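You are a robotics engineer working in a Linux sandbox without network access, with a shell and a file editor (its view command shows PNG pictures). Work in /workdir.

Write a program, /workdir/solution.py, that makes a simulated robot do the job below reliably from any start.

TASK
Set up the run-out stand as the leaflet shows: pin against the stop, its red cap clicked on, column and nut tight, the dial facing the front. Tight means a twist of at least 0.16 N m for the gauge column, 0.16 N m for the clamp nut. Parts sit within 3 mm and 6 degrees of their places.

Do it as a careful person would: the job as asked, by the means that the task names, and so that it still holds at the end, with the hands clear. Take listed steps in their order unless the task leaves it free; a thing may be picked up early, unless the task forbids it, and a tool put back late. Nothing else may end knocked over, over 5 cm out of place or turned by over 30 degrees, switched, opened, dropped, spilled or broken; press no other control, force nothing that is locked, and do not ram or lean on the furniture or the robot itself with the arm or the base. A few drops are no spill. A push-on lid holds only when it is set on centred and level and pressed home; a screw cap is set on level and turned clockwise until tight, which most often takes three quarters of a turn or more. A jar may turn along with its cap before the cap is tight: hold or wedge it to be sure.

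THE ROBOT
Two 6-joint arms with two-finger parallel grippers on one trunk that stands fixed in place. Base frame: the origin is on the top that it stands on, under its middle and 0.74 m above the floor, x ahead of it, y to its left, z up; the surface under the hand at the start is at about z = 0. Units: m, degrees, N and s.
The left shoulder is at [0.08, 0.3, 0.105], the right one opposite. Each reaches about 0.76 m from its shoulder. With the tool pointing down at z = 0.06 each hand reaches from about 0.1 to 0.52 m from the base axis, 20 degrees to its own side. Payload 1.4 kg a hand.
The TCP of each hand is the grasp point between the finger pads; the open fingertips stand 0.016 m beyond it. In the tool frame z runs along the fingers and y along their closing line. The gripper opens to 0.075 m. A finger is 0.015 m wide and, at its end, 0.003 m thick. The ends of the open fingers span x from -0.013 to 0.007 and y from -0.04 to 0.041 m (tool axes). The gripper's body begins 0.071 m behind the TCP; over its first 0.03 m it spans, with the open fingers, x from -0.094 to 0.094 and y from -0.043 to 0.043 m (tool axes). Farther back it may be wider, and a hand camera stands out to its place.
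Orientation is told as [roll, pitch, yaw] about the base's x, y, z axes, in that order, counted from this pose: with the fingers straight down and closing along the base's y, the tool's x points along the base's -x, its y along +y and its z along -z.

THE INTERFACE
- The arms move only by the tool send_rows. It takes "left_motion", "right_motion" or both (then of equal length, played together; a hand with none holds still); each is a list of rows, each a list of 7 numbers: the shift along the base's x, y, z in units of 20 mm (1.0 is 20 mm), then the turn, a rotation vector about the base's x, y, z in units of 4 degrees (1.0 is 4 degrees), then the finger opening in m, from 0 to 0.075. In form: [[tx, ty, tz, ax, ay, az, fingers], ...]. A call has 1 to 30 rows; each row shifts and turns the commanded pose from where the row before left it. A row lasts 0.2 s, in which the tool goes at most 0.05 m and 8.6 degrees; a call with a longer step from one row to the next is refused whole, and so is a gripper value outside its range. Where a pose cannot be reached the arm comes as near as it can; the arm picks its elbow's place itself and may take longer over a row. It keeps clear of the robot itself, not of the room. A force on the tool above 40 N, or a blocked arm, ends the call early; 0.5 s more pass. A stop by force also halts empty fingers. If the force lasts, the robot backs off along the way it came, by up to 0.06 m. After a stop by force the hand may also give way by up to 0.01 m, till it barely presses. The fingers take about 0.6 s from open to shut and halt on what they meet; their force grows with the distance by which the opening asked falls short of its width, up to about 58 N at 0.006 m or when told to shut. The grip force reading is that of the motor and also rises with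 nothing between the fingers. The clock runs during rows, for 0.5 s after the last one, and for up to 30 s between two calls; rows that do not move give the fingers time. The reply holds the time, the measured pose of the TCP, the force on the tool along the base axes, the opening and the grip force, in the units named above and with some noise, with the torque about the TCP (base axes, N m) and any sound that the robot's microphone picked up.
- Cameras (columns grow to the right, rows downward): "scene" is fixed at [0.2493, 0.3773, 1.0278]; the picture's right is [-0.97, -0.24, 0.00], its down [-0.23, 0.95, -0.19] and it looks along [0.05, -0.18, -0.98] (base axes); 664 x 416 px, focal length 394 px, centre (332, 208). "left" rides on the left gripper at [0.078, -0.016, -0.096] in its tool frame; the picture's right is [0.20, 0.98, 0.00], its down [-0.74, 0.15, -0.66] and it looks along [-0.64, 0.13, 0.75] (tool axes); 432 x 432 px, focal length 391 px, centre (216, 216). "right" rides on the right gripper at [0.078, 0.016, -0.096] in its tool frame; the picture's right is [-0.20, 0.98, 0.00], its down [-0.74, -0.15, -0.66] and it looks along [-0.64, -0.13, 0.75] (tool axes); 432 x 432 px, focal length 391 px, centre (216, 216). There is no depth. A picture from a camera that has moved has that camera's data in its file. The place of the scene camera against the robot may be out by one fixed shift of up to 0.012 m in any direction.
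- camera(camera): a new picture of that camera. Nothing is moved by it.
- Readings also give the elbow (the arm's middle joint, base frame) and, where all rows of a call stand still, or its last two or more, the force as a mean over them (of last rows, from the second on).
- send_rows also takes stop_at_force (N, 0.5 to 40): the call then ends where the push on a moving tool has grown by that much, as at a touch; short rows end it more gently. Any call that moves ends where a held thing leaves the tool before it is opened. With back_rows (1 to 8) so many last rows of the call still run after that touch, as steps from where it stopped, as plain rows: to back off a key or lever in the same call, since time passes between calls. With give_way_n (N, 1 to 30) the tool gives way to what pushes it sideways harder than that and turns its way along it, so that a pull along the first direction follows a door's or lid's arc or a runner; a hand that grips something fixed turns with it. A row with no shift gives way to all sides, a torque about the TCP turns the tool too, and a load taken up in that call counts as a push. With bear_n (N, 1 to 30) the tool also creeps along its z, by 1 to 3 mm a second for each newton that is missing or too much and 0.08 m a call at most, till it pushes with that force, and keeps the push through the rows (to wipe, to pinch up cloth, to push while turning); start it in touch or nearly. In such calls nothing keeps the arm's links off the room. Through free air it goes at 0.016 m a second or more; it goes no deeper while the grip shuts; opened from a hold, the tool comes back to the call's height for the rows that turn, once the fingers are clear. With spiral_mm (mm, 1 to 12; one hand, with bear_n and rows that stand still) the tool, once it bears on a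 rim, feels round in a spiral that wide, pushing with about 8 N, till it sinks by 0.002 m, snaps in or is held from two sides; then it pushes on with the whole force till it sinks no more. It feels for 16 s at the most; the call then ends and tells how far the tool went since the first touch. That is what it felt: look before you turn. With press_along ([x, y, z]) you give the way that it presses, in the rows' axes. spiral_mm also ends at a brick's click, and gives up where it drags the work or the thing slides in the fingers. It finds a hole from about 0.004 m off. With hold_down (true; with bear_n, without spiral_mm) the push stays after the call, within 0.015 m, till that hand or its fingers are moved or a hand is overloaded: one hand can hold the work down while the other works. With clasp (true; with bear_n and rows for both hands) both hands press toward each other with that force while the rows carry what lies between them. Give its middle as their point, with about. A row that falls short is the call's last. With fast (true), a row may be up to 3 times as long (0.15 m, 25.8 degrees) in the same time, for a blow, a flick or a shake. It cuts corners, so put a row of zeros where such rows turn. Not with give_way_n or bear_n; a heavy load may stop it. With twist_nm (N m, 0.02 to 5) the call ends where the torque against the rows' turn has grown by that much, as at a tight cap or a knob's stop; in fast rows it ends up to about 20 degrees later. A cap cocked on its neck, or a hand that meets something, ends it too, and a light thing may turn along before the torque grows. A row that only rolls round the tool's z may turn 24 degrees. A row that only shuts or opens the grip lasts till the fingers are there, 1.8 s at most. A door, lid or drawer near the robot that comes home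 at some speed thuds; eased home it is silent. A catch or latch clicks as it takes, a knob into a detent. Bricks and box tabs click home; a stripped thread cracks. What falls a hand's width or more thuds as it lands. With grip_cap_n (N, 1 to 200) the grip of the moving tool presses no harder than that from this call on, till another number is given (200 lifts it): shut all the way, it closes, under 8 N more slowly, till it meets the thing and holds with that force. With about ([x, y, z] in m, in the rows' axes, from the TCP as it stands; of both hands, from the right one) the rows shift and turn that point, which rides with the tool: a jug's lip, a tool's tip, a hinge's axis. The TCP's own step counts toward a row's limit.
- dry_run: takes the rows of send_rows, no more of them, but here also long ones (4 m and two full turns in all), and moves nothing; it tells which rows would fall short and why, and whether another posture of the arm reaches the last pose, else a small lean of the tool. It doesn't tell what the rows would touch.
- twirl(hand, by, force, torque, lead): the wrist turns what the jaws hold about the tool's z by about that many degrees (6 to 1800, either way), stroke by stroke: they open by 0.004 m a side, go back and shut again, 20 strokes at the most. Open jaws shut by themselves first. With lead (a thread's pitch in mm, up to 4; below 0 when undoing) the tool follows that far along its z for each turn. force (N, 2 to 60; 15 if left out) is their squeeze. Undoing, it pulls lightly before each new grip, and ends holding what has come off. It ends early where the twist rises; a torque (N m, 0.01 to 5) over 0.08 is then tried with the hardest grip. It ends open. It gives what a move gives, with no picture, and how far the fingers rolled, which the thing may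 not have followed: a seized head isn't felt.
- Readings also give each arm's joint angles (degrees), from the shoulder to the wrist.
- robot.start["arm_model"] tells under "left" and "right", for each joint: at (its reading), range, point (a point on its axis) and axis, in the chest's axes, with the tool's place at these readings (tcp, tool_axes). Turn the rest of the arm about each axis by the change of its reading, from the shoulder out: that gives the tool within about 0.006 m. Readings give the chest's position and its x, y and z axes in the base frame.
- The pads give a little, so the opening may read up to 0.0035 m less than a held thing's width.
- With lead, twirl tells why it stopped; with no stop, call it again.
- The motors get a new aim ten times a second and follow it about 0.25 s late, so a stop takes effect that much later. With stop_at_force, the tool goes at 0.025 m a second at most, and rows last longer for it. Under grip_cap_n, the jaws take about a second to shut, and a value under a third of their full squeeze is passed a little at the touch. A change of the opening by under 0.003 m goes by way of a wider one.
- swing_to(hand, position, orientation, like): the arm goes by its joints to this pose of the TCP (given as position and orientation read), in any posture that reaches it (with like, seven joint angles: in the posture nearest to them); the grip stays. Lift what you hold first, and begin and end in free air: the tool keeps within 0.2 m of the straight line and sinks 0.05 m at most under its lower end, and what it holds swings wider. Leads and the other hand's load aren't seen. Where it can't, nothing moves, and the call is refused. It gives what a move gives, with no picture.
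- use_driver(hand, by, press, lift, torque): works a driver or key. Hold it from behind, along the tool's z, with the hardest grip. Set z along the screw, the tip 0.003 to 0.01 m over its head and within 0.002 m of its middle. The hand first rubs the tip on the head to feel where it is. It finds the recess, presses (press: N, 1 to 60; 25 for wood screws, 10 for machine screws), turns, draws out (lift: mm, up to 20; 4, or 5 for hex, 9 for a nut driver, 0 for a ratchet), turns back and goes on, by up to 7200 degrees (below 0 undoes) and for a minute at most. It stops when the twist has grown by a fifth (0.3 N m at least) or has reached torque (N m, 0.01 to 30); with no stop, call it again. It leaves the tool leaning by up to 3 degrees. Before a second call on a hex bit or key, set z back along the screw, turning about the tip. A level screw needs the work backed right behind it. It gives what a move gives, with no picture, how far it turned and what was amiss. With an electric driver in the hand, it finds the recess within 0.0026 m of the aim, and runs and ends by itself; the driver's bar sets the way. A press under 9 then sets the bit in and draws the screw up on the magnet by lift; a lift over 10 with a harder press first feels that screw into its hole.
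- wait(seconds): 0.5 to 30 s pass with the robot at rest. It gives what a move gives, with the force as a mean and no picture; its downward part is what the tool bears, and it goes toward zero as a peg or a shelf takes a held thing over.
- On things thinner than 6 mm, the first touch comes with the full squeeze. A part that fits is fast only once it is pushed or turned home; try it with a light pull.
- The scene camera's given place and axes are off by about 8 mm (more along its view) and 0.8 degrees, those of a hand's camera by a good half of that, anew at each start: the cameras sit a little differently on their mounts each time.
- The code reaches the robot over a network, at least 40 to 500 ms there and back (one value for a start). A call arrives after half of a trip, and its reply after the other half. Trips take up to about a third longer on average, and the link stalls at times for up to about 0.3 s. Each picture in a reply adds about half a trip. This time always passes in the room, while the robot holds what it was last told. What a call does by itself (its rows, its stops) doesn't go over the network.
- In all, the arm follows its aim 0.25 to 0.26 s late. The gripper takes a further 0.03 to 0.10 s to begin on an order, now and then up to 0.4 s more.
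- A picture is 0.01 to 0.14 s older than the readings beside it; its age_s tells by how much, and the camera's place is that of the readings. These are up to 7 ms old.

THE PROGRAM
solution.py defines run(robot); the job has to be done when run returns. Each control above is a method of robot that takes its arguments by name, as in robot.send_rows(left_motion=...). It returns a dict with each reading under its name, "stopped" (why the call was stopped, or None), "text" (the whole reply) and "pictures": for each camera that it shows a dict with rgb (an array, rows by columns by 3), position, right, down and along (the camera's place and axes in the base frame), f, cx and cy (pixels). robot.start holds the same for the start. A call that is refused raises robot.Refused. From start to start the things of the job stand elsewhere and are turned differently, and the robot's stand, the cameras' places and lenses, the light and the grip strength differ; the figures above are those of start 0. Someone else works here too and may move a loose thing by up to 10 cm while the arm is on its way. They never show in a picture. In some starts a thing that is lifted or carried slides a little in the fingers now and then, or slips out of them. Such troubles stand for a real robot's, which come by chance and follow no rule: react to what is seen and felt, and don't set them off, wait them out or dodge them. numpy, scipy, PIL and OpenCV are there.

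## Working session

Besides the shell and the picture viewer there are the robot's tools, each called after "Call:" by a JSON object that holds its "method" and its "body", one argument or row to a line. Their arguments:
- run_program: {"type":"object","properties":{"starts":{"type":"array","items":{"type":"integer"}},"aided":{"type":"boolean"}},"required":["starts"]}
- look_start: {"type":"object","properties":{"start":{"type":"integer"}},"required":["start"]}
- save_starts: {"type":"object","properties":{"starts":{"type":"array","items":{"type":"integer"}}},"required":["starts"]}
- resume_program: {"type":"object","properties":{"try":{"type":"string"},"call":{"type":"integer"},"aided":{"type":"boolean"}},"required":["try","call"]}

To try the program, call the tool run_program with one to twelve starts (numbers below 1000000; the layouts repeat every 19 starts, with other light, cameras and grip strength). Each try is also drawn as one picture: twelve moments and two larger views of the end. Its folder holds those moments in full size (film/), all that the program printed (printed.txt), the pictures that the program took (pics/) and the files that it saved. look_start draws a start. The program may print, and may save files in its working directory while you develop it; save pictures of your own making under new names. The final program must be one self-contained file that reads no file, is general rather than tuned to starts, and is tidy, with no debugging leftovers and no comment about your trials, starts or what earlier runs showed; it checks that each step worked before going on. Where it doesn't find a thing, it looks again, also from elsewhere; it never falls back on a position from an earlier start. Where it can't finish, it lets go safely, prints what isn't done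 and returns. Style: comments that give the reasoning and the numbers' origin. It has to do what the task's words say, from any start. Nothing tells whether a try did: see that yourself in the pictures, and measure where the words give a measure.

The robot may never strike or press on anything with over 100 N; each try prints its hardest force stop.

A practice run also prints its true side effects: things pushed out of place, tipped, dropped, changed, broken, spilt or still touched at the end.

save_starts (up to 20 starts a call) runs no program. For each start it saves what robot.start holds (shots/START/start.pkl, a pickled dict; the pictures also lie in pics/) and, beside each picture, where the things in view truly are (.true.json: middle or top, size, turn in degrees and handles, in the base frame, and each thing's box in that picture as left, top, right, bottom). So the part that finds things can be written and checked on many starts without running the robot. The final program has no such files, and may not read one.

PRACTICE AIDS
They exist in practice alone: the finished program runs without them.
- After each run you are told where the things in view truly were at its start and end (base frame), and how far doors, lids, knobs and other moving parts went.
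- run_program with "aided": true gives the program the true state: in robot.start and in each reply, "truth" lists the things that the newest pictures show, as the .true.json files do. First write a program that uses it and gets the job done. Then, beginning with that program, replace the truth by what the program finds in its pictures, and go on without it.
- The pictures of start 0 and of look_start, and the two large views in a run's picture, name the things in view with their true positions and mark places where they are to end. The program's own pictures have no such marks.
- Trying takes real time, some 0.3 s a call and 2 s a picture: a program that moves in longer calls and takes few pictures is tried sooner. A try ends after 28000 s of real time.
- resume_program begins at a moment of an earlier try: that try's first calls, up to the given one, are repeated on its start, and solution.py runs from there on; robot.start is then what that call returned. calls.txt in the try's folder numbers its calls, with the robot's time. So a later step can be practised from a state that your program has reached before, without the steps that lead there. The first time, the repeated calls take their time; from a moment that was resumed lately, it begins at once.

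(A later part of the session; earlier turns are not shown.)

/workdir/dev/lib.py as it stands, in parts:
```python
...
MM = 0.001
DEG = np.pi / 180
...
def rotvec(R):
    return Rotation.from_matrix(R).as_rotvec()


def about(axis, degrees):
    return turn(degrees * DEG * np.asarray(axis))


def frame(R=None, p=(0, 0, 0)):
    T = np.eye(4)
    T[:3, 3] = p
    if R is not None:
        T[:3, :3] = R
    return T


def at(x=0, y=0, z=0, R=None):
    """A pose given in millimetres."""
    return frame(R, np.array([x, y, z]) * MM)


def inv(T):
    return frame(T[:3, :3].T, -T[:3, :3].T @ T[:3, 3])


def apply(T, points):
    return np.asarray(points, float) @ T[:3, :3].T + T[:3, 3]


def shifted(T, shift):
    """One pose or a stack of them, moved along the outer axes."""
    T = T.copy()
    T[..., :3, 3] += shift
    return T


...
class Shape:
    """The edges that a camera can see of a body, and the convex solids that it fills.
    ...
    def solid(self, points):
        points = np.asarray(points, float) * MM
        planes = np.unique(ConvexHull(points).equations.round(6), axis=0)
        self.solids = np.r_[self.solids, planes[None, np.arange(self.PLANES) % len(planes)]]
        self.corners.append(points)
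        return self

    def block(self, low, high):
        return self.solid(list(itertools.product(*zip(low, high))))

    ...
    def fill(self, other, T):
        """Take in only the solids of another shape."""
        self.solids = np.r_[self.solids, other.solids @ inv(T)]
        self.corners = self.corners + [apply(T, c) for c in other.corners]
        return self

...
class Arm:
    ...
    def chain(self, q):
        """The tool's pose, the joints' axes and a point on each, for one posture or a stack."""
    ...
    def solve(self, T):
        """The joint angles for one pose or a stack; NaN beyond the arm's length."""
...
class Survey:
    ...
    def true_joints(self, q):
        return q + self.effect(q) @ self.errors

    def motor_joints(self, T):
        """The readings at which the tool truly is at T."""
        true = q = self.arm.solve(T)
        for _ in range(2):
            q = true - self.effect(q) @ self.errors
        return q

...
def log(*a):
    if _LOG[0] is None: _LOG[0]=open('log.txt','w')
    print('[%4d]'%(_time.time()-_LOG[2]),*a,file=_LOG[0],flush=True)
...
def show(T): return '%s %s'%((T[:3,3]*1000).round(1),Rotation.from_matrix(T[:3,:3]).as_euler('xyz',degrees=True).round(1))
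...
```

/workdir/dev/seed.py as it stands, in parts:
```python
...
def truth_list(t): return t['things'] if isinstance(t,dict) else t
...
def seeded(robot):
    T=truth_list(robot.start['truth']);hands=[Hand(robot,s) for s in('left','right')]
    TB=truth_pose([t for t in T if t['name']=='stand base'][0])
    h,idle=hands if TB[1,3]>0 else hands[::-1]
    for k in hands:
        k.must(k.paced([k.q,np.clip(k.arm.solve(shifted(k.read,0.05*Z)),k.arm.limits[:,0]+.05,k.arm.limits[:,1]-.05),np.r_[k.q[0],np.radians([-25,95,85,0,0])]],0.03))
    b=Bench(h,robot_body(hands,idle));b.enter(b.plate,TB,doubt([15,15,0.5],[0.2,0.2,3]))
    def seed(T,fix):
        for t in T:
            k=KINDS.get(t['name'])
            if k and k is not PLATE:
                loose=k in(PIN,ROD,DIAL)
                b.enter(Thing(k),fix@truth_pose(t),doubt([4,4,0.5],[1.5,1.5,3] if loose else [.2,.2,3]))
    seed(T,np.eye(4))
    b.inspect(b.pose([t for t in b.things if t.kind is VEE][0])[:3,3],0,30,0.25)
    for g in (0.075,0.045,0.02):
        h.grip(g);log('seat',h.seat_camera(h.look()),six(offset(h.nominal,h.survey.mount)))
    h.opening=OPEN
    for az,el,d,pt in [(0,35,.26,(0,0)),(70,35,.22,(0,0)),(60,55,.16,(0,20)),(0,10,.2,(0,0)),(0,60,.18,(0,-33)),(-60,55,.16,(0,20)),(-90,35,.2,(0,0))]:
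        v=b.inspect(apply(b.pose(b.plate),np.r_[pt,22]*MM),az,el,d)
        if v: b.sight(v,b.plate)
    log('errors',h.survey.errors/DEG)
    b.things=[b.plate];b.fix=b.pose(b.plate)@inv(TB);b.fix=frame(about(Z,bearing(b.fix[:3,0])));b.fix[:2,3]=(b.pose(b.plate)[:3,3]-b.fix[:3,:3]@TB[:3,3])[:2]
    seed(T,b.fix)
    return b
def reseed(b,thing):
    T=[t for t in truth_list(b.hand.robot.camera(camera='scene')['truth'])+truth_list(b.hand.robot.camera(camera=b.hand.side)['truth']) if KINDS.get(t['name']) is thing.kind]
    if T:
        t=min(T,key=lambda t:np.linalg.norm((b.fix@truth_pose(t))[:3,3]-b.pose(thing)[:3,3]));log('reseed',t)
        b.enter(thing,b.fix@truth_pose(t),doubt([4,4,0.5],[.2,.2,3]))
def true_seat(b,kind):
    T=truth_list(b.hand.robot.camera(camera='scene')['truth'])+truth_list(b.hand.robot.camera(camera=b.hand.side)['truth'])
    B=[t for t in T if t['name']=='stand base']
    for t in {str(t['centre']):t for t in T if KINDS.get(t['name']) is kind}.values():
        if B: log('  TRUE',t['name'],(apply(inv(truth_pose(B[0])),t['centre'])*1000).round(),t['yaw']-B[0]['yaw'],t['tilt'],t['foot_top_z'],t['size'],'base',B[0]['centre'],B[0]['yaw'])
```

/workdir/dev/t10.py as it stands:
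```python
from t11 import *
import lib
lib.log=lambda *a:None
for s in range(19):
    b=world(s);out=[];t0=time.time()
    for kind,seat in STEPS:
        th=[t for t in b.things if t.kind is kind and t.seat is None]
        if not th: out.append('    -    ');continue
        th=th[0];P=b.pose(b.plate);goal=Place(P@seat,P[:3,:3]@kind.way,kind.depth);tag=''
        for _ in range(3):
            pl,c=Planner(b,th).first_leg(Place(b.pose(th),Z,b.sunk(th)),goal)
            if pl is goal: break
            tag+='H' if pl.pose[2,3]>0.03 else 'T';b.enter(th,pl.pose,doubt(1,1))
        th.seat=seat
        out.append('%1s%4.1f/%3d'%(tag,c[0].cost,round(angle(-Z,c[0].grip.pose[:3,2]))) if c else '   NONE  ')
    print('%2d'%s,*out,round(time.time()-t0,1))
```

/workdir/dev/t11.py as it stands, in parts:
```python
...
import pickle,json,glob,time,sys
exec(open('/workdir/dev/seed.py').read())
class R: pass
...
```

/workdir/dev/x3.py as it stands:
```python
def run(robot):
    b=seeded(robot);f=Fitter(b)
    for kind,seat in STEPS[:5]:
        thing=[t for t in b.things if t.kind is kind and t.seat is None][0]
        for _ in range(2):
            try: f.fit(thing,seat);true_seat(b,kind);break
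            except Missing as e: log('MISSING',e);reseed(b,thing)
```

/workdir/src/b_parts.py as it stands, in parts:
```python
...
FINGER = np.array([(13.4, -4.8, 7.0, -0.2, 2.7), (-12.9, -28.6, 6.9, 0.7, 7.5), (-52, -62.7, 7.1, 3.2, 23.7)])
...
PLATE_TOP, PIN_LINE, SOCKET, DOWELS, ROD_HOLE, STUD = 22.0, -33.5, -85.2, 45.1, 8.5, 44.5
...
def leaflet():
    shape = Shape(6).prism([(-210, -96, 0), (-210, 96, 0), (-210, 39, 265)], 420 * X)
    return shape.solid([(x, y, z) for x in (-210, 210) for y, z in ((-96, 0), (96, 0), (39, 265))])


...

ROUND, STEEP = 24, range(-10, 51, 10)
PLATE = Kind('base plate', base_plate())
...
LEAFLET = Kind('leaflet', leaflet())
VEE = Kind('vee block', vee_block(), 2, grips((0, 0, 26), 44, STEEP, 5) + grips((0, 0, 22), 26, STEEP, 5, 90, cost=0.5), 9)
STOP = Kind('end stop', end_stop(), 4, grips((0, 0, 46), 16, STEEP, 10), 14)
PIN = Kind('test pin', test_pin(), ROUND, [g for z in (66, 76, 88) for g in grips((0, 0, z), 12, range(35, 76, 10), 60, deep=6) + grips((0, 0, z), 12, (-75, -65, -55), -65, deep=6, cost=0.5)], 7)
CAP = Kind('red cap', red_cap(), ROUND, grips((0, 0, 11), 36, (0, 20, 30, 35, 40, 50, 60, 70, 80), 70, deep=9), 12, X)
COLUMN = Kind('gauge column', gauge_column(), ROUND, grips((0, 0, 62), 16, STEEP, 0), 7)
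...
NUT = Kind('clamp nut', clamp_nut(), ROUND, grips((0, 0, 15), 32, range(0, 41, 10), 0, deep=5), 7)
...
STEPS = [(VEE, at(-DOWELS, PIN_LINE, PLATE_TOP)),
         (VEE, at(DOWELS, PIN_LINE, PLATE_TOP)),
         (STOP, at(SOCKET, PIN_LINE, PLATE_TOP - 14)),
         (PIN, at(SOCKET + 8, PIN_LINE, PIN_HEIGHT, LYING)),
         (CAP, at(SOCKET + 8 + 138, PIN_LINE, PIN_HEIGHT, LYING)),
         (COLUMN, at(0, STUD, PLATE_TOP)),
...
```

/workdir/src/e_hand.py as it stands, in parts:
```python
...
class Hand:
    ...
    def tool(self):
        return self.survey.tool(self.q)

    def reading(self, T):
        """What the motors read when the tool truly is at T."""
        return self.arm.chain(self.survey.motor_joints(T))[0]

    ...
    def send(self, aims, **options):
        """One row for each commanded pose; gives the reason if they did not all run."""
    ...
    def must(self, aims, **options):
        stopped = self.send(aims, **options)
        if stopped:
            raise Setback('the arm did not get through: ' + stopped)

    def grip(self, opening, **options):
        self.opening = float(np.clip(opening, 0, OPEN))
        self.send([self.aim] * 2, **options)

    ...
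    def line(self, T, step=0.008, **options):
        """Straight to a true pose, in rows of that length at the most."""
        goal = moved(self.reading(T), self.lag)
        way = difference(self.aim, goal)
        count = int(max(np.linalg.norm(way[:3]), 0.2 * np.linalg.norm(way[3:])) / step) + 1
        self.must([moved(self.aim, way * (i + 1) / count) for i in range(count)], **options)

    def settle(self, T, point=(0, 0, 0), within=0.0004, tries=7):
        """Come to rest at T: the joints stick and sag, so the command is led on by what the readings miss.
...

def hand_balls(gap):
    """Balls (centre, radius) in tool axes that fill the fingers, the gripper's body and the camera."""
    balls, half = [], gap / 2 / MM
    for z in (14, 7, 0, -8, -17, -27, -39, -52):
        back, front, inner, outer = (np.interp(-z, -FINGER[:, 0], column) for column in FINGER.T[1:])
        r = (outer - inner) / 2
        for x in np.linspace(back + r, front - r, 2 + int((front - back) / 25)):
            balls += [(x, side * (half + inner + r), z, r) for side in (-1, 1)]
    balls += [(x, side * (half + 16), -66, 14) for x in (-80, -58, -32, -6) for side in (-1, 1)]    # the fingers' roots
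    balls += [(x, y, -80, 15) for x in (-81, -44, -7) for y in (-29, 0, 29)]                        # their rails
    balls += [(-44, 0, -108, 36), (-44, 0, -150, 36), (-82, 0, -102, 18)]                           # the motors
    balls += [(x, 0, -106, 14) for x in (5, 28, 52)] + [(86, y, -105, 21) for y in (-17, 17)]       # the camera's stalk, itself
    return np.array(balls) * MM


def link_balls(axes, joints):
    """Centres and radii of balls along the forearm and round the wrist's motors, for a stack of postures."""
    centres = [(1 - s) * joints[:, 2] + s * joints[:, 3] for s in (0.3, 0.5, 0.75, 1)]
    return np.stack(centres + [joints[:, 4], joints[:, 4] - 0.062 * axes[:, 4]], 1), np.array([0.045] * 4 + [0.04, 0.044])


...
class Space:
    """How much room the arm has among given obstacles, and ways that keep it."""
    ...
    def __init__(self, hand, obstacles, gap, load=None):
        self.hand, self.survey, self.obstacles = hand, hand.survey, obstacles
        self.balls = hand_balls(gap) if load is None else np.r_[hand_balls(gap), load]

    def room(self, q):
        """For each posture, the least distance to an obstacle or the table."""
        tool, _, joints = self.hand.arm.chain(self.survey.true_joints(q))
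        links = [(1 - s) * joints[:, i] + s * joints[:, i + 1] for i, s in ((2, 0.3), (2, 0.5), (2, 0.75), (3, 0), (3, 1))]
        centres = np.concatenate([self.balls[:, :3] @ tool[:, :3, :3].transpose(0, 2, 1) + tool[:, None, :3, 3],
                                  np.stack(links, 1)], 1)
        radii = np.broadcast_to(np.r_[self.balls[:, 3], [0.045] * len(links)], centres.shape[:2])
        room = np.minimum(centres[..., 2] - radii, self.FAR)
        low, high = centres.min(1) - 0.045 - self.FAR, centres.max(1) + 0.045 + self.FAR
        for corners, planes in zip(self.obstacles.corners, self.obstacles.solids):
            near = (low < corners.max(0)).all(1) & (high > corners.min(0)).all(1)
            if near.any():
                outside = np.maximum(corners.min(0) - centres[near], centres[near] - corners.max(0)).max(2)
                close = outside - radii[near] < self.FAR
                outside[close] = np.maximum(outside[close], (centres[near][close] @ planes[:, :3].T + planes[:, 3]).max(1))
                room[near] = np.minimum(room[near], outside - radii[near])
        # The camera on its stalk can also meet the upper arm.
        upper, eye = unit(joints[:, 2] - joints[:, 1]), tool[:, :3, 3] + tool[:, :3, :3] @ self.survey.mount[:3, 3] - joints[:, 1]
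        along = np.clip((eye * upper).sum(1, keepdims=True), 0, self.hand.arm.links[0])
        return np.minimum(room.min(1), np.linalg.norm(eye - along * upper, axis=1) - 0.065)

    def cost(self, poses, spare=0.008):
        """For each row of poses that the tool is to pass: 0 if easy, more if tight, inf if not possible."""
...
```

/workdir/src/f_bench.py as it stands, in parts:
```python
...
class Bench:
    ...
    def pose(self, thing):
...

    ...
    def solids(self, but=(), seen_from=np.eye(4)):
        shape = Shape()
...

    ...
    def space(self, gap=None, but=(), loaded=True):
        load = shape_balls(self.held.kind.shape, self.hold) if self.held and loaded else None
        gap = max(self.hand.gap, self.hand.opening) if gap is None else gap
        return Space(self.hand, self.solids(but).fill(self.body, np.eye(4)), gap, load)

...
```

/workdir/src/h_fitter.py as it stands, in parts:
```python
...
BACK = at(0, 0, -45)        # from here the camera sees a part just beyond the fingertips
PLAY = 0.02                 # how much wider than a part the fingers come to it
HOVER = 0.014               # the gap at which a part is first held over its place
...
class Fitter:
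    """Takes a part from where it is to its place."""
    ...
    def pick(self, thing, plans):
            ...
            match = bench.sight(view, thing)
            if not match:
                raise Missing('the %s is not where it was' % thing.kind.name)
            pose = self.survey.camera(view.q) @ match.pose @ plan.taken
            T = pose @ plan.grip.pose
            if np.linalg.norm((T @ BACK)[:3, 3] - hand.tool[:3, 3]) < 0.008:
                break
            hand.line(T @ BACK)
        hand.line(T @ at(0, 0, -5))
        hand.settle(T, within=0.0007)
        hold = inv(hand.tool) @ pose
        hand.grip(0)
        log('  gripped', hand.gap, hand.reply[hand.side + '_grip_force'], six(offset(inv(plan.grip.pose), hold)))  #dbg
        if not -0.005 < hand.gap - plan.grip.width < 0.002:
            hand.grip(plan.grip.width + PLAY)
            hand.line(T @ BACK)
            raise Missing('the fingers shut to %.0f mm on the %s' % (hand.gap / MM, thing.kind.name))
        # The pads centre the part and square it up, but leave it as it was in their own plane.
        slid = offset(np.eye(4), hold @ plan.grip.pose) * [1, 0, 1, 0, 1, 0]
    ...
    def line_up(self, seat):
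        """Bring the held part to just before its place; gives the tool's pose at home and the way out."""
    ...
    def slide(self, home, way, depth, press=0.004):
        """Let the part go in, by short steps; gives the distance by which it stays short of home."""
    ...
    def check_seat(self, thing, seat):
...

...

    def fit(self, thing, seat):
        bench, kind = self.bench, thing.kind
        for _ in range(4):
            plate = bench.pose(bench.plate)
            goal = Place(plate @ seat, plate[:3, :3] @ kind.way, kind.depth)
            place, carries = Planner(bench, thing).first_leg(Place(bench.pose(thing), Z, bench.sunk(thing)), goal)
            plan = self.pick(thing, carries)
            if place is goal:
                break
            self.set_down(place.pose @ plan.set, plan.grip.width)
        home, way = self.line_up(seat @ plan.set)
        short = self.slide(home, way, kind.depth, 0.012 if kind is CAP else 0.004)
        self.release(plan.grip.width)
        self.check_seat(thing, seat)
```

View /workdir/tmp/a.png

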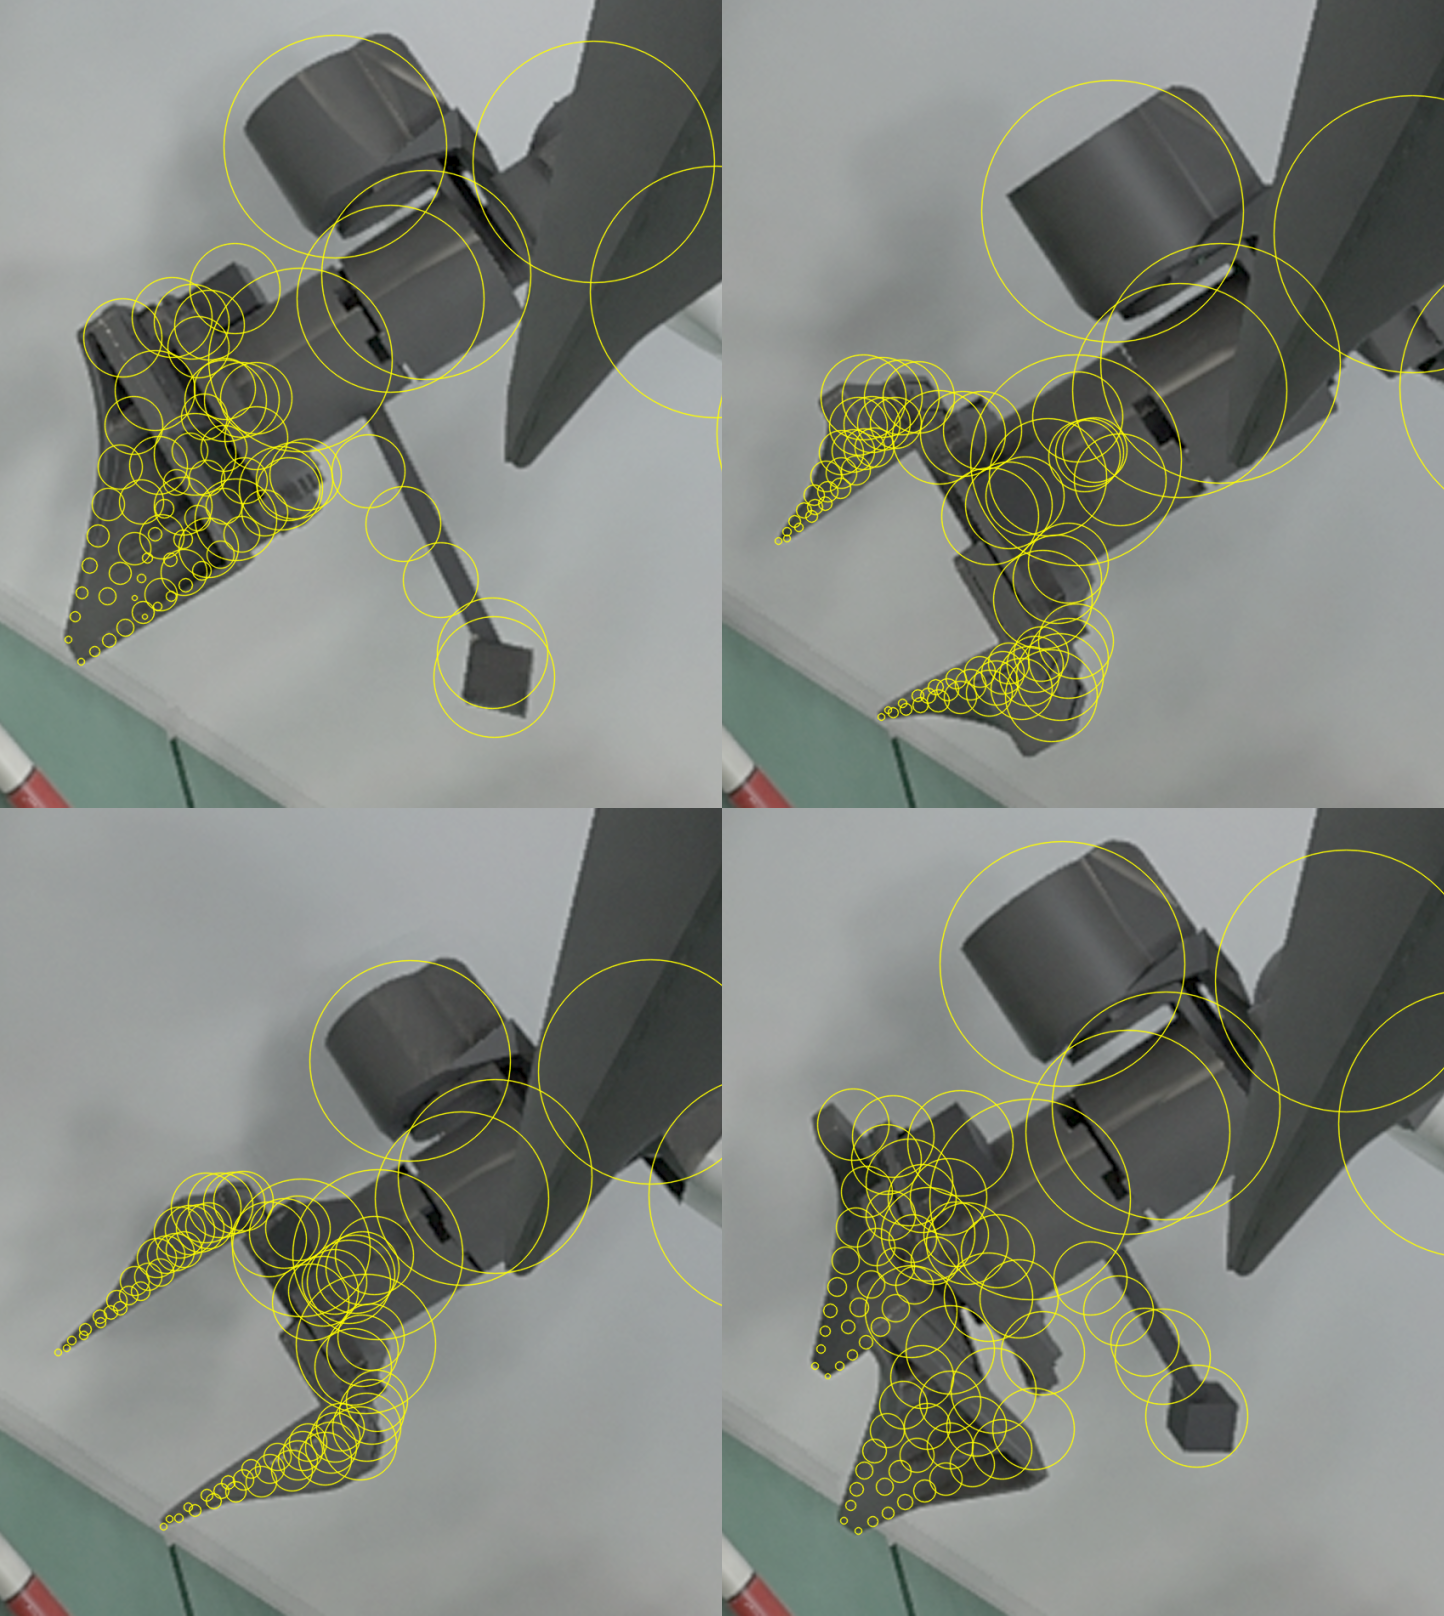

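```bash
cd /workdir
python3 - <<'E'
s=open('/workdir/src/e_hand.py').read()
a=s.index('def hand_balls');b=s.index('def link_balls')
s=s[:a]+'''def hand_balls(gap, mount):
    """Balls (centre, radius) in tool axes that fill the fingers, the gripper's body and the camera."""
    balls, half = [], gap / 2 / MM
    for z in (14, 7, 0, -8, -17, -27, -39, -52):
        back, front, inner, outer = (np.interp(-z, -FINGER[:, 0], column) for column in FINGER.T[1:])
        r = (outer - inner) / 2
        for x in np.linspace(back + r, front - r, 2 + int((front - back) / 25)):
            balls += [(x, side * (half + inner + r), z, r) for side in (-1, 1)]
    roots = [(-84, 24, -62, 12), (-78, 14, -66, 14), (-54, 17, -66, 15), (-28, 17, -66, 15), (-4, 18, -66, 14)]
    balls += [(x, side * (half + y), z, r) for x, y, z, r in roots for side in (-1, 1)]
    balls += [(x, y, -80, 15) for x in (-81, -44, -7) for y in (-29, 0, 29)]        # the fingers' rails
    balls += [(-44, 0, -108, 36), (-44, 0, -150, 36), (-82, 0, -102, 18)]           # the motors
    camera = apply(mount, [0, 0, -0.013]) / MM                                      # a 26 mm cube on a stalk
    balls += [(*camera, 21)] + [(*(camera + s * ([-15, 0, -110] - camera)), 10) for s in (0.3, 0.55, 0.8)]
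    return np.array(balls) * MM


'''+s[b:]
s=s.replace("self.balls = hand_balls(gap) if load is None else np.r_[hand_balls(gap), load]","self.balls = np.r_[hand_balls(gap, self.survey.mount), np.zeros((0, 4)) if load is None else load]")
old=s[s.index("        tool, _, joints = self.hand.arm.chain(self.survey.true_joints(q))"):s.index("        room = np.minimum(centres[..., 2] - radii, self.FAR)")]
s=s.replace(old,'''        tool, axes, joints = self.hand.arm.chain(self.survey.true_joints(q))
        links, thickness = link_balls(axes, joints)
        centres = np.concatenate([self.balls[:, :3] @ tool[:, :3, :3].transpose(0, 2, 1) + tool[:, None, :3, 3], links], 1)
        radii = np.broadcast_to(np.r_[self.balls[:, 3], thickness], centres.shape[:2])
''')
open('/workdir/src/e_hand.py','w').write(s)

s=open('/workdir/src/b_parts.py').read()
s=s.replace("    return shape.solid([(x, y, z) for x in (-210, 210) for y, z in ((-96, 0), (96, 0), (39, 265))])",
"""    shape.solid([(x, y, z) for x in (-210, 210) for y, z in ((-96, 0), (96, 0), (39, 265))])
    return shape""")
s=s.replace("(STOP, at(SOCKET, PIN_LINE, PLATE_TOP - 14))","(STOP, at(SOCKET, PIN_LINE, PLATE_TOP - 11))").replace("STEEP, 10), 14)\nPIN","STEEP, 10), 11)\nPIN")
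s=s.replace("ROUND, STEEP =","WALL = Shape().block((-900, 90, 0), (900, 300, 900))      # in the leaflet's frame: nothing behind it is safe\nROUND, STEEP =")
open('/workdir/src/b_parts.py','w').write(s)

s=open('/workdir/src/f_bench.py').read()
s=s.replace("        return Space(self.hand, self.solids(but).fill(self.body, np.eye(4)), gap, load)",
"""        obstacles = self.solids(but).fill(self.body, np.eye(4))
        for thing in self.things:
            if thing.kind is LEAFLET:
                obstacles.fill(WALL, self.pose(thing))
        return Space(self.hand, obstacles, gap, load)""")
open('/workdir/src/f_bench.py','w').write(s)

s=open('/workdir/src/h_fitter.py').read()
s=s.replace("""        hand.line(T @ at(0, 0, -5))
        hand.settle(T, within=0.0007)
""","""        hand.line(shifted(T @ at(0, 0, -5), 0.005 * Z))
        hand.settle(shifted(T, 0.004 * Z), within=0.0008, tries=4)      # leaning fingertips would wedge on the mat
        hand.line(T, 0.002)
""")
s=s.replace('''    def fit(self, thing, seat):''','''    def sweep(self, seat):
        """The longest clockwise turn, from and to so many degrees, that the hand can give a held part at its seat."""
        bench = self.bench
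        space, steps = bench.space(self.hand.gap + PLAY, [bench.held], False), np.arange(0, -720, -6)
        poses = np.array([bench.pose(bench.plate) @ seat @ frame(about(Z, a)) @ inv(bench.hold) for a in steps])
        good = space.cost(np.stack([poses, shifted(poses, (bench.held.kind.depth + HOVER) * Z), poses @ BACK], 1), 0.012) < 1
        good[1:] &= abs(np.diff(self.survey.motor_joints(poses), axis=0)).max(1) < 20 * DEG
        runs = [list(run) for ok, run in itertools.groupby(range(len(steps)), good.__getitem__) if ok]
        run = max(runs, key=len)
        return steps[run[0]], steps[run[-1]]

    def screw(self, axis, span, width):
        """Turn the held part clockwise about the z of a pose, stroke by stroke, until it is tight."""
        hand, hold = self.hand, inv(axis) @ self.hand.tool
        hold[:2, 3] -= (hold @ self.bench.hold)[:2, 3]
        angles = np.linspace(0, span, int(abs(span) / 7) + 2)[1:]
        for stroke in range(12):
            arc = [axis @ frame(about(Z, a), [0, 0, -0.002 + a / 360 * 0.00125]) @ hold for a in angles]
            hand.lag = np.zeros(6)
            stopped = hand.send([hand.reading(T) for T in arc], twist_nm=0.3)
            now = inv(axis) @ hand.tool
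            log('   stroke', stroke, stopped, 'turned %.0f' % (rotvec(now[:3, :3] @ hold[:3, :3].T)[2] / DEG), show(now @ self.bench.hold), hand.force, hand.reply[hand.side + '_moment'])  #dbg
            if stopped:
                break
            hand.grip(width + 0.014)
            hand.must([hand.reading(shifted(T, 0.002 * Z)) for T in arc[-2::-1]] + [hand.reading(axis @ hold)])
            hand.settle(axis @ hold, within=0.001, tries=2)
            self.check_seat(self.bench.held, inv(self.bench.pose(self.bench.plate)) @ axis)  #dbg
            hand.grip(0)

    def fit(self, thing, seat):''')
s=s.replace('''        home, way = self.line_up(seat @ plan.set)
        short = self.slide(home, way, kind.depth, 0.012 if kind is CAP else 0.004)
''','''        turn = plan.set
        if kind in (COLUMN, NUT):
            first, last = self.sweep(seat)
            turn = frame(about(Z, first))
            log('  sweep', first, last)  #dbg
        home, way = self.line_up(seat @ turn)
        short = self.slide(home, way, kind.depth, 0.010 if kind is CAP else 0.001 if kind in (COLUMN, NUT) else 0.004)
        if kind in (COLUMN, NUT):
            self.screw(home @ bench.hold, last - first, plan.grip.width)
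''')
open('/workdir/src/h_fitter.py','w').write(s)

s=open('/workdir/dev/seed.py').read()
s=s.replace('''    T=truth_list(robot.start['truth']);hands''','''    T=truth_list(robot.start['truth'])
    if not any(t['name']=='gauge holder' for t in T):
        r=[t for t in T if t['name']=='guide rod'][0];c=np.array(r['centre'])-about(Z,r['yaw'])@[0.008,0,0];T=T+[dict(name='gauge holder',centre=list(c),yaw=r['yaw'],foot_top_z=[0,.046])]
    hands''')
s=s.replace("np.clip(k.arm.solve(shifted(k.read,0.05*Z)),k.arm.limits[:,0]+.05,k.arm.limits[:,1]-.05),np.r_[k.q[0],np.radians([-25,95,85,0,0])]]","np.clip(k.arm.solve(shifted(k.read,0.04*Z-0.07*about(Z,k.q[0]/DEG)[:,0])),k.arm.limits[:,0]+.05,k.arm.limits[:,1]-.05),np.r_[k.q[0],np.radians([-25,95,85,0,0])]]")
open('/workdir/dev/seed.py','w').write(s)
open('/workdir/dev/x3.py','w').write('''def run(robot):
    import traceback
    b=seeded(robot);f=Fitter(b)
    try:
      for kind,seat in STEPS[5:]:
        thing=[t for t in b.things if t.kind is kind and t.seat is None][0]
        for _ in range(2):
            try: f.fit(thing,seat);true_seat(b,kind);break
            except Missing as e: log('MISSING',e);reseed(b,thing)
    except Exception: log(traceback.format_exc())
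    _pickle.dump(_TAP,open('tap.pkl','wb'))
''')
E
python3 dev/build.py dev/seed.py dev/x3.py; cd dev; timeout 500 python3 t10.py
```

```text
 0   0.7/  0   0.7/  0   0.3/ 10   1.4/ 75    NONE     0.4/  0   1.6/ 10   0.5/ 30   3.6/ 10   2.6/ 10   0.2/ 30 2.2
 1   1.7/ 30   0.8/  0   0.5/ 10   1.7/ 65   6.1/ 40   0.1/  0   1.5/ 10   0.2/ 20   3.7/  0   2.7/ 10   1.1/ 40 2.2
 2   0.7/  0   0.8/  0   0.3/ 10   1.5/ 75 H 4.9/ 60     -       0.0/ 10   0.5/ 30   3.7/ 10   2.6/ 10   1.0/ 40 2.0
 3   1.7/ 30   0.9/  0   0.3/ 10   1.9/ 75   6.4/ 40   0.4/ 10   1.6/ 10   0.1/ 20   3.7/ 10   2.6/ 10   0.2/ 30 2.2
 4   0.7/  0   1.2/  0   0.2/ 10   1.6/ 75   5.8/ 40   0.5/ 10   1.5/ 10   0.1/ 20   3.4/ 10   2.7/ 10   0.4/ 30 2.1
 5   0.6/  0   0.6/  0   0.9/ 10   1.7/ 65 H 5.2/ 60   0.4/  0   1.6/ 10   0.6/ 30   3.8/ 10   2.7/ 10   1.7/ 50 2.5
 6   0.7/  0   0.7/  0     -       1.7/ 65   6.1/ 40   0.5/ 10   1.5/ 10   0.2/ 20   4.9/ 10   2.9/ 10   1.0/ 40 2.1
 7   0.8/  0   0.8/  0   0.3/ 10   1.5/ 75   5.9/ 40   0.5/ 10   2.2/ 20   0.2/ 20    NONE     3.4/ 10   1.2/ 40 2.4
 8   0.5/  0   0.7/  0   0.5/ 20   1.5/ 65    NONE     0.1/  0   1.6/ 10   0.3/ 20   3.7/ 10   2.9/ 10   1.4/ 30 2.7
 9   0.5/  0   1.0/  0   0.4/ 10   1.7/ 65   6.9/ 40   0.0/  0   1.5/ 10   0.1/ 20   2.6/  0   2.7/ 10   0.4/ 30 2.2
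10   0.8/  0   1.1/ 10   0.3/ 10   1.4/ 75 H 4.8/ 60   0.8/ 20   2.7/ 40   0.0/ 20   3.6/ 10   3.5/ 20   0.2/ 30 2.3
11   0.6/  0   1.4/ 20   0.4/ 10   1.5/ 75 H 4.9/ 60   0.2/  0   1.5/ 10   0.0/ 20   4.2/ 10   2.6/ 10   1.2/ 40 2.6
12   0.9/  0   0.8/  0   0.2/ 10   1.5/ 75 H 5.3/ 60   0.5/ 10   1.5/ 10   0.0/ 20 T 3.0/  0   2.6/ 10   0.0/ 30 3.3
13   2.0/ 20   0.8/  0   0.4/ 10   1.8/ 75   7.6/ 40   0.5/  0   1.5/ 10     -       2.8/  0   2.6/ 10   1.9/ 50 2.0
14   1.0/ 10   0.7/ 10   1.7/ 30   2.2/ 75    NONE     0.9/ 20   1.9/ 20   0.3/ 20   3.2/  0   2.9/ 10   1.6/ 20 2.0
15   0.7/  0   0.7/ 10   0.6/  0   1.5/ 75 H 4.7/ 60   0.8/ 20   2.4/ 30   0.2/ 20   3.6/ 10   3.1/ 10   0.3/ 30 2.2
16   0.6/  0   1.4/  0   0.4/ 10   1.6/ 65 H 5.3/ 60   0.5/ 10   1.5/ 10   0.2/ 20   3.6/ 10   2.7/ 10   1.2/ 40 2.5
17   0.8/  0   1.0/  0   1.0/ 20   1.8/ 75   5.9/ 35   0.8/ 20   1.8/ 10   0.5/ 30   3.6/ 10   3.1/ 10   0.7/ 40 2.0
18   0.6/  0   0.8/  0   1.2/ 30   1.7/ 65   6.3/ 40   0.4/  0   2.6/ 10   0.7/ 30   4.5/  0   3.0/ 10   1.9/ 50 2.0
```

Call:
{"method": "run_program", "body": {
  "starts": [9,17,1],
  "aided": true
}}

```text
start 9: the program ran to its end; ended at 463 s after 318 calls; force stops 0; side effects: none; picture: runs/015_start9/film.png
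truly, at the start (base frame, m): stand base middle [0.3, 0.216, 0.016], turned -126.0 degrees; vee block middle [0.23, 0.381, 0.02], turned -141.0 degrees; vee block middle [0.388, 0.418, 0.02], turned -69.0 degrees; end stop middle [0.426, 0.537, 0.031], turned -125.0 degrees; stepped test pin middle [0.492, 0.25, 0.083], turned -132.0 degrees; guide rod middle [0.528, 0.29, 0.065], turned -132.0 degrees; height sleeve middle [0.193, -0.042, 0.025], turned -126.0 degrees; gauge arm middle [0.084, 0.164, 0.008], turned 143.0 degrees; dial gauge middle [0.575, 0.342, 0.061], turned -120.0 degrees; turning cap middle [0.166, 0.017, 0.009], turned -125.0 degrees; gauge column middle [0.243, 0.037, 0.045], turned -155.0 degrees; clamp nut middle [0.149, 0.091, 0.01], turned -144.0 degrees; marker pen middle [0.262, -0.346, 0.009], turned -165.0 degrees; leaflet middle [0.497, 0.012, 0.133], turned -127.0 degrees
truly, at the end (base frame, m): stand base middle [0.3, 0.216, 0.016], turned -126.0 degrees; vee block middle [0.23, 0.381, 0.02], turned -141.0 degrees; vee block middle [0.388, 0.418, 0.02], turned -69.0 degrees; end stop middle [0.426, 0.537, 0.031], turned -125.0 degrees; stepped test pin middle [0.492, 0.25, 0.083], turned -132.0 degrees; guide rod middle [0.307, 0.211, 0.058], turned 174.0 degrees; height sleeve middle [0.379, 0.124, 0.012], turned 128.0 degrees; gauge arm middle [0.084, 0.164, 0.008], turned 143.0 degrees; dial gauge middle [0.575, 0.342, 0.061], turned -120.0 degrees; gauge column middle [0.445, 0.126, 0.011], turned -35.0 degrees; marker pen middle [0.262, -0.346, 0.009], turned -165.0 degrees; gauge holder middle [0.533, 0.296, 0.023], turned -132.0 degrees; leaflet middle [0.497, 0.012, 0.133], turned -127.0 degrees

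start 17: the program ran to its end; ended at 630 s after 462 calls; force stops 0; side effects: none; picture: runs/015_start17/film.png
truly, at the start (base frame, m): stand base middle [0.366, 0.15, 0.016], turned -131.0 degrees; vee block middle [0.455, 0.262, 0.02], turned -121.0 degrees; vee block middle [0.397, 0.388, 0.02], turned -76.0 degrees; end stop middle [0.56, 0.317, 0.031], turned -117.0 degrees; stepped test pin middle [0.564, 0.19, 0.083], turned -123.0 degrees; guide rod middle [0.594, 0.236, 0.065], turned -123.0 degrees; height sleeve middle [0.103, -0.017, 0.025], turned -125.0 degrees; gauge arm middle [0.146, 0.159, 0.008], turned 157.0 degrees; dial gauge middle [0.631, 0.294, 0.061], turned -111.0 degrees; turning cap middle [0.236, -0.061, 0.009], turned -99.0 degrees; gauge column middle [0.414, -0.009, 0.045], turned -127.0 degrees; clamp nut middle [0.309, -0.045, 0.01], turned -172.0 degrees; marker pen middle [0.297, -0.382, 0.009], turned -165.0 degrees; gauge holder middle [0.598, 0.242, 0.023], turned -123.0 degrees; leaflet middle [0.577, -0.038, 0.133], turned -134.0 degrees
truly, at the end (base frame, m): stand base middle [0.366, 0.15, 0.016], turned -131.0 degrees; vee block middle [0.455, 0.262, 0.02], turned -121.0 degrees; vee block middle [0.397, 0.388, 0.02], turned -76.0 degrees; end stop middle [0.56, 0.317, 0.031], turned -117.0 degrees; stepped test pin middle [0.564, 0.19, 0.083], turned -123.0 degrees; gauge arm middle [0.371, 0.147, 0.096], turned -132.0 degrees; dial gauge middle [0.341, 0.175, 0.115], turned -128.0 degrees; turning cap middle [0.236, -0.061, 0.009], turned -99.0 degrees; gauge column middle [0.399, 0.121, 0.068], turned -35.0 degrees; clamp nut middle [0.399, 0.121, 0.121], turned 170.0 degrees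; marker pen middle [0.297, -0.382, 0.009], turned -165.0 degrees; gauge holder middle [0.598, 0.242, 0.023], turned -123.0 degrees; leaflet middle [0.577, -0.038, 0.133], turned -134.0 degrees

start 1: the program ran to its end; ended at 191 s after 209 calls; force stops 0; side effects: none; picture: runs/015_start1/film.png
truly, at the start (base frame, m): stand base middle [0.304, 0.226, 0.016], turned -132.0 degrees; vee block middle [0.438, 0.302, 0.02], turned -143.0 degrees; vee block middle [0.29, 0.451, 0.02], turned -84.0 degrees; end stop middle [0.417, 0.392, 0.031], turned -128.0 degrees; stepped test pin middle [0.523, 0.309, 0.083], turned -135.0 degrees; guide rod middle [0.561, 0.347, 0.065], turned -135.0 degrees; height sleeve middle [0.241, -0.025, 0.025], turned -153.0 degrees; gauge arm middle [0.031, 0.122, 0.008], turned 100.0 degrees; dial gauge middle [0.611, 0.396, 0.061], turned -123.0 degrees; turning cap middle [0.116, 0.044, 0.009], turned -108.0 degrees; gauge column middle [0.311, 0.04, 0.045], turned -113.0 degrees; clamp nut middle [0.164, 0.109, 0.01], turned -122.0 degrees; marker pen middle [0.262, -0.346, 0.009], turned -165.0 degrees; leaflet middle [0.509, -0.039, 0.133], turned -130.0 degrees
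truly, at the end (base frame, m): stand base middle [0.304, 0.226, 0.016], turned -132.0 degrees; vee block middle [0.438, 0.302, 0.02], turned -143.0 degrees; vee block middle [0.29, 0.451, 0.02], turned -84.0 degrees; end stop middle [0.417, 0.392, 0.031], turned -128.0 degrees; stepped test pin middle [0.523, 0.309, 0.083], turned -135.0 degrees; guide rod middle [0.284, 0.259, 0.028], turned -142.0 degrees; height sleeve middle [0.241, -0.025, 0.025], turned -153.0 degrees; gauge arm middle [0.031, 0.122, 0.008], turned 100.0 degrees; dial gauge middle [0.295, 0.195, 0.035], turned -120.0 degrees; turning cap middle [0.116, 0.044, 0.009], turned -108.0 degrees; gauge column middle [0.311, 0.04, 0.045], turned -113.0 degrees; clamp nut middle [0.164, 0.109, 0.01], turned -122.0 degrees; marker pen middle [0.262, -0.346, 0.009], turned -165.0 degrees; gauge holder middle [0.567, 0.352, 0.023], turned -135.0 degrees; leaflet middle [0.509, -0.039, 0.133], turned -130.0 degrees
```

```bash
cd /workdir && grep -v "settle\|slide level\|plate score\|hold score" runs/015_start17/log.txt | cut -c1-200 | sed -n 12,130p
```

```text
[  63]   seat score 0.83 len 193 [-0.36  0.32  0.96  0.48 -1.   -0.01] 15
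[  68]    stroke 1 None turned -161 [-0.6 -0.2  1. ] [  -0.5    0.1 -161. ] [-0.9 -0.7  1.6] [0.13, 0.05, 0.02]
[  74]   seat score 0.81 len 193 [-0.19  0.32  0.81  0.46 -0.97 -0.01] 17
[  80]    stroke 2 None turned -160 [-0.5 -0.1  2.3] [  -0.4    0.  -160. ] [-2.3  0.5  2.3] [0.08, 0.17, 0.05]
[  85]   seat score 0.82 len 193 [-0.05  0.28  0.39  0.37 -0.62 -0.01] 19
[  91]    stroke 3 None turned -160 [-0.3  0.2 -0. ] [  -0.6    0.2 -160.2] [-2.8 -0.3  0.2] [0.03, -0.07, 0.03]
[  96]   seat score 0.83 len 193 [-0.04  0.18  0.32  0.24 -0.46 -0.01] 21
[ 101]    stroke 4 None turned -160 [0.6 0.4 1.4] [  -0.4    0.3 -160.1] [-2.1 -0.4  1.1] [0.11, 0.02, 0.02]
[ 106]   seat score 0.83 len 193 [-0.01  0.22  0.07  0.24 -0.25 -0.01] 23
[ 111]    stroke 5 None turned -161 [-0.5 -0.3  1.5] [  -0.2   -0.  -161.1] [-1.2  0.1  1.9] [0.05, 0.05, 0.08]
[ 116]   seat score 0.82 len 193 [ 0.04  0.12 -0.09  0.12 -0.13 -0.01] 25
[ 124]    stroke 6 None turned -160 [-0.1  0.2  2. ] [  -0.4    0.1 -160.2] [-1.7  0.5  0.4] [-0.05, 0.13, 0.04]
[ 131]   seat score 0.81 len 166 [ 0.15  0.08 -0.2   0.06 -0.09 -0.01] 27
[ 138]    stroke 7 None turned -160 [-0.8  0.1  1.1] [  -0.5    0.1 -160.4] [-2.   0.2  1.6] [-0.05, -0.02, 0.04]
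[ 144]   seat score 0.82 len 165 [ 0.26  0.1  -0.2   0.07 -0.13  0.  ] 29
[ 151]    KEYS {'stopped in row 24 (left hand)': 'the torque grew by the amount asked; the commanded pose is now the measured one'}
[ 151]    STOP stopped in row 24 (left hand): the torque grew by the amount asked; the commanded pose is now the measured one []
[ 151]    stroke 8 stopped in row 24 (left hand): the torque grew by the amount asked; the commanded pose is now the measured one turned -152 [-0.5  0.4  2.4] [  -0.5    0.4 -151.8] [0.8 0.2 2.9] [-0.
[ 155]   seat score 0.83 len 162 [ 0.17  0.15  0.05  0.2  -0.24  0.01] 31
[ 156]   TRUE gauge column [ 0. 44. 68.] 96.0 0 [0.023, 0.113] [0.028, 0.028, 0.09] base [0.366, 0.15, 0.016] -131.0
[ 159]  pick height sleeve cost 1.94 [ 0.  0. 36.] [180.  20. 180.] [-81.  -0. 101.  61.  -2.  -2.]
[ 160]   sight height sleeve score 0.90 len 144 [ 0.68  3.09 -0.27  0.25 -0.23  0.02] 32
[ 164]   gripped 0.0226 58.9 [ 2.03 -0.26 -0.82 -0.08 -0.27 -0.26]
[ 172]   miss [ 3.4   0.46 -8.44 -0.01 -1.19 -1.24]
[ 179]   miss [-0.49  0.25 -0.33 -0.05  0.29  0.  ]
[ 196]   seat score 0.92 len 81 [-0.   -0.18 -0.44 -0.45 -0.13  0.  ] 39
[ 197]   TRUE height sleeve [ 0. 44. 65.] 59.0 0 [0.039, 0.09] [0.024, 0.024, 0.051] base [0.366, 0.15, 0.016] -131.0
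[ 199]  pick guide rod cost 1.02 [ 0.  0. 80.] [180.  40. 180.] [-2. 33. 52. 62. 17. 23.]
[ 200]   sight guide rod score 0.69 len 67 [ 2.09 -3.92 -3.59 -1.82 -0.27  0.04] 40
[ 204]   gripped 0.0086 59.2 [ 1.29  0.33 -0.04  0.27 -0.29 -0.34]
[ 211]   miss [  3.13   1.33 -10.89   0.79   0.87  -0.76]
[ 217]   miss [-0.75  0.09  0.95  0.15  0.39 -0.04]
[ 223]   miss [-0.27 -0.43  0.66  0.04  0.43  0.05]
[ 235]   seat score 0.84 len 76 [-0.01 -0.11  2.38  0.51  0.25  0.  ] 49
[ 236]   TRUE guide rod [-0.  8. 58.] 15.0 0 [0.011, 0.105] [0.01, 0.01, 0.094] base [0.366, 0.15, 0.016] -131.0
[ 238]  pick gauge arm cost 3.60 [-0.  -4.4 18.9] [-180.   10.  -90.] [-57. -23. 122.  77.   6.  54.]
[ 239]   sight gauge arm score 0.92 len 232 [-1.03  2.26 -0.26  0.36  0.4  -0.41] 50
[ 243]   gripped 0.0293 59.3 [-0.26  0.04 -1.06  0.27  0.15 -0.41]
[ 250]   miss [ 3.27  1.22 -9.53  0.05 -0.5  -0.65]
[ 256]   miss [-0.4  -1.04  0.3   0.08  0.   -0.16]
[ 268]   seat score 0.79 len 220 [-0.16  0.89 -1.61  2.83  0.35 -0.13] 57
[ 269]   TRUE gauge arm [-0.  6. 96.] -1.0 4 [0.084, 0.108] [0.03, 0.108, 0.016] base [0.366, 0.15, 0.016] -131.0
[ 271]  pick clamp nut cost 3.52 [-1.7  0.  19.7] [180.  20. 180.] [-54.  24.  77.  62.  -3.  -3.]
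[ 272]   sight clamp nut score 0.89 len 114 [-0.54  1.89  0.91  0.3   0.2  -0.09] 58
[ 276]   gripped 0.0307 59.4 [ 0.59 -0.05 -1.79 -0.05 -0.07 -0.36]
[ 277]   sweep -252 -288
[ 281]   miss [ 2.93 -0.29 -7.89 -0.35 -1.07 -0.08]
[ 286]   miss [ 0.61  0.27 -0.71  0.07  0.34 -0.2 ]
[ 298]    stroke 0 None turned -32 [-0.4 -0.6  5.5] [  0.1  -0.2 -32.3] [0.  1.3 4.8] [0.02, 0.46, 0.05]
[ 302]   seat score 0.86 len 110 [-0.43 -0.69  7.17 -0.27 -0.41 -0.02] 65
[ 305]    stroke 1 None turned -32 [ 0.1 -0.8  4.4] [  0.   -0.2 -32.4] [-1.4  1.7  2.1] [-0.15, 0.14, 0.01]
[ 309]   seat score 0.86 len 111 [-0.5  -0.66  7.11 -0.11 -0.55 -0.01] 67
[ 312]    stroke 2 None turned -32 [-0.1 -0.5  4.2] [ -0.3  -0.1 -32.3] [-1.2  0.7  1.8] [-0.23, 0.2, 0.06]
[ 316]   seat score 0.85 len 111 [-0.56 -0.47  6.72  0.22 -0.42  0.02] 69
[ 320]    stroke 3 None turned -32 [-1.  -1.1  3.8] [ -0.2   0.1 -32.3] [0.8 0.4 1.4] [-0.08, 0.67, 0.08]
[ 324]   seat score 0.86 len 110 [-0.61 -0.67  7.01 -0.03 -0.41  0.01] 71
[ 327]    stroke 4 None turned -32 [0.4 0.2 4.7] [  0.2  -0.3 -32.4] [-1.4 -0.4  2.5] [0.08, 0.23, 0.06]
[ 331]   seat score 0.86 len 111 [-0.78 -0.65  7.22  0.25 -0.25  0.  ] 73
[ 335]    stroke 5 None turned -32 [ 0.9 -0.2  5. ] [  0.3  -0.2 -32.6] [-1.9  0.8  2. ] [-0.03, 0.18, 0.06]
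[ 339]   seat score 0.86 len 110 [-0.58 -0.5   6.73  0.26 -0.33  0.01] 75
[ 343]    stroke 6 None turned -32 [-0.  -0.8  4.3] [  0.   -0.1 -32.4] [-2.2  1.4  2. ] [-0.3, 0.06, 0.07]
[ 347]   seat score 0.87 len 111 [-0.8  -0.63  6.82 -0.16 -0.43  0.02] 77
[ 350]    stroke 7 None turned -32 [ 0.2 -0.1  4.5] [  0.2  -0.1 -32.4] [-0.6  1.4  6.3] [-0.05, 0.26, 0.05]
[ 355]   seat score 0.87 len 110 [-0.64 -0.52  6.41 -0.35 -0.38 -0.  ] 79
[ 358]    stroke 8 None turned -32 [-0.2 -0.2  4.3] [  0.    0.1 -32.3] [-0.9  0.9  1. ] [-0.01, 0.42, 0.05]
[ 362]   seat score 0.85 len 111 [-0.32 -0.53  5.59 -0.4  -0.99  0.03] 81
[ 366]    stroke 9 None turned -32 [-0.1 -0.4  4.5] [  0.   -0.2 -32.3] [-0.1  0.8  1.2] [-0.01, 0.54, 0.03]
[ 370]   seat score 0.86 len 110 [-0.65 -0.63  6.08  0.05 -0.31  0.  ] 83
[ 375]    stroke 10 None turned -32 [ 0.5 -0.3  5.1] [  0.   -0.3 -32.5] [-0.3  1.2  6.4] [0.03, 0.29, 0.05]
[ 379]   seat score 0.86 len 110 [-0.62 -0.54  6.    0.31 -0.32  0.02] 85
[ 383]    stroke 11 None turned -32 [-0.7  0.9  3.1] [ -0.1   0.4 -32.6] [-3.1  1.1  0.3] [-0.07, 0.04, 0.04]
[ 387]   seat score 0.86 len 111 [-0.23 -0.53  5.53 -0.36 -0.72  0.02] 87
[ 391]   seat score 0.88 len 112 [ 0.11 -0.11  5.01  0.65 -0.4   0.01] 89
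[ 393]   TRUE clamp nut [  0.  44. 121.] 301.0 0 [0.111, 0.131] [0.032, 0.032, 0.02] base [0.366, 0.15, 0.016] -131.0
[ 395]  pick dial gauge cost 0.72 [ 0. -2. 73.] [180.  40. -90.] [ 3. 39. 47. 59. 13. 17.]
[ 395]   sight dial gauge score 0.80 len 204 [-0.39 -0.87 -1.56 -0.68 -0.11  0.84] 90
[ 400]   gripped 0.0551 58.8 [-1.23  2.91  1.1   0.71  0.46 -0.29]
[ 408]   miss [  3.79  -1.05 -11.14  -0.2   -0.77  -0.42]
[ 412]   miss [ 0.9   0.12 -0.38  0.31  0.19 -0.24]
[ 435]   seat score 0.71 len 194 [ 1.23 -0.82 -3.86  2.67 -0.8   0.93] 97
[ 436]   TRUE dial gauge [ -2. -35. 115.] 3.0 5 [0.059, 0.17] [0.056, 0.02, 0.109] base [0.366, 0.15, 0.016] -131.0
```

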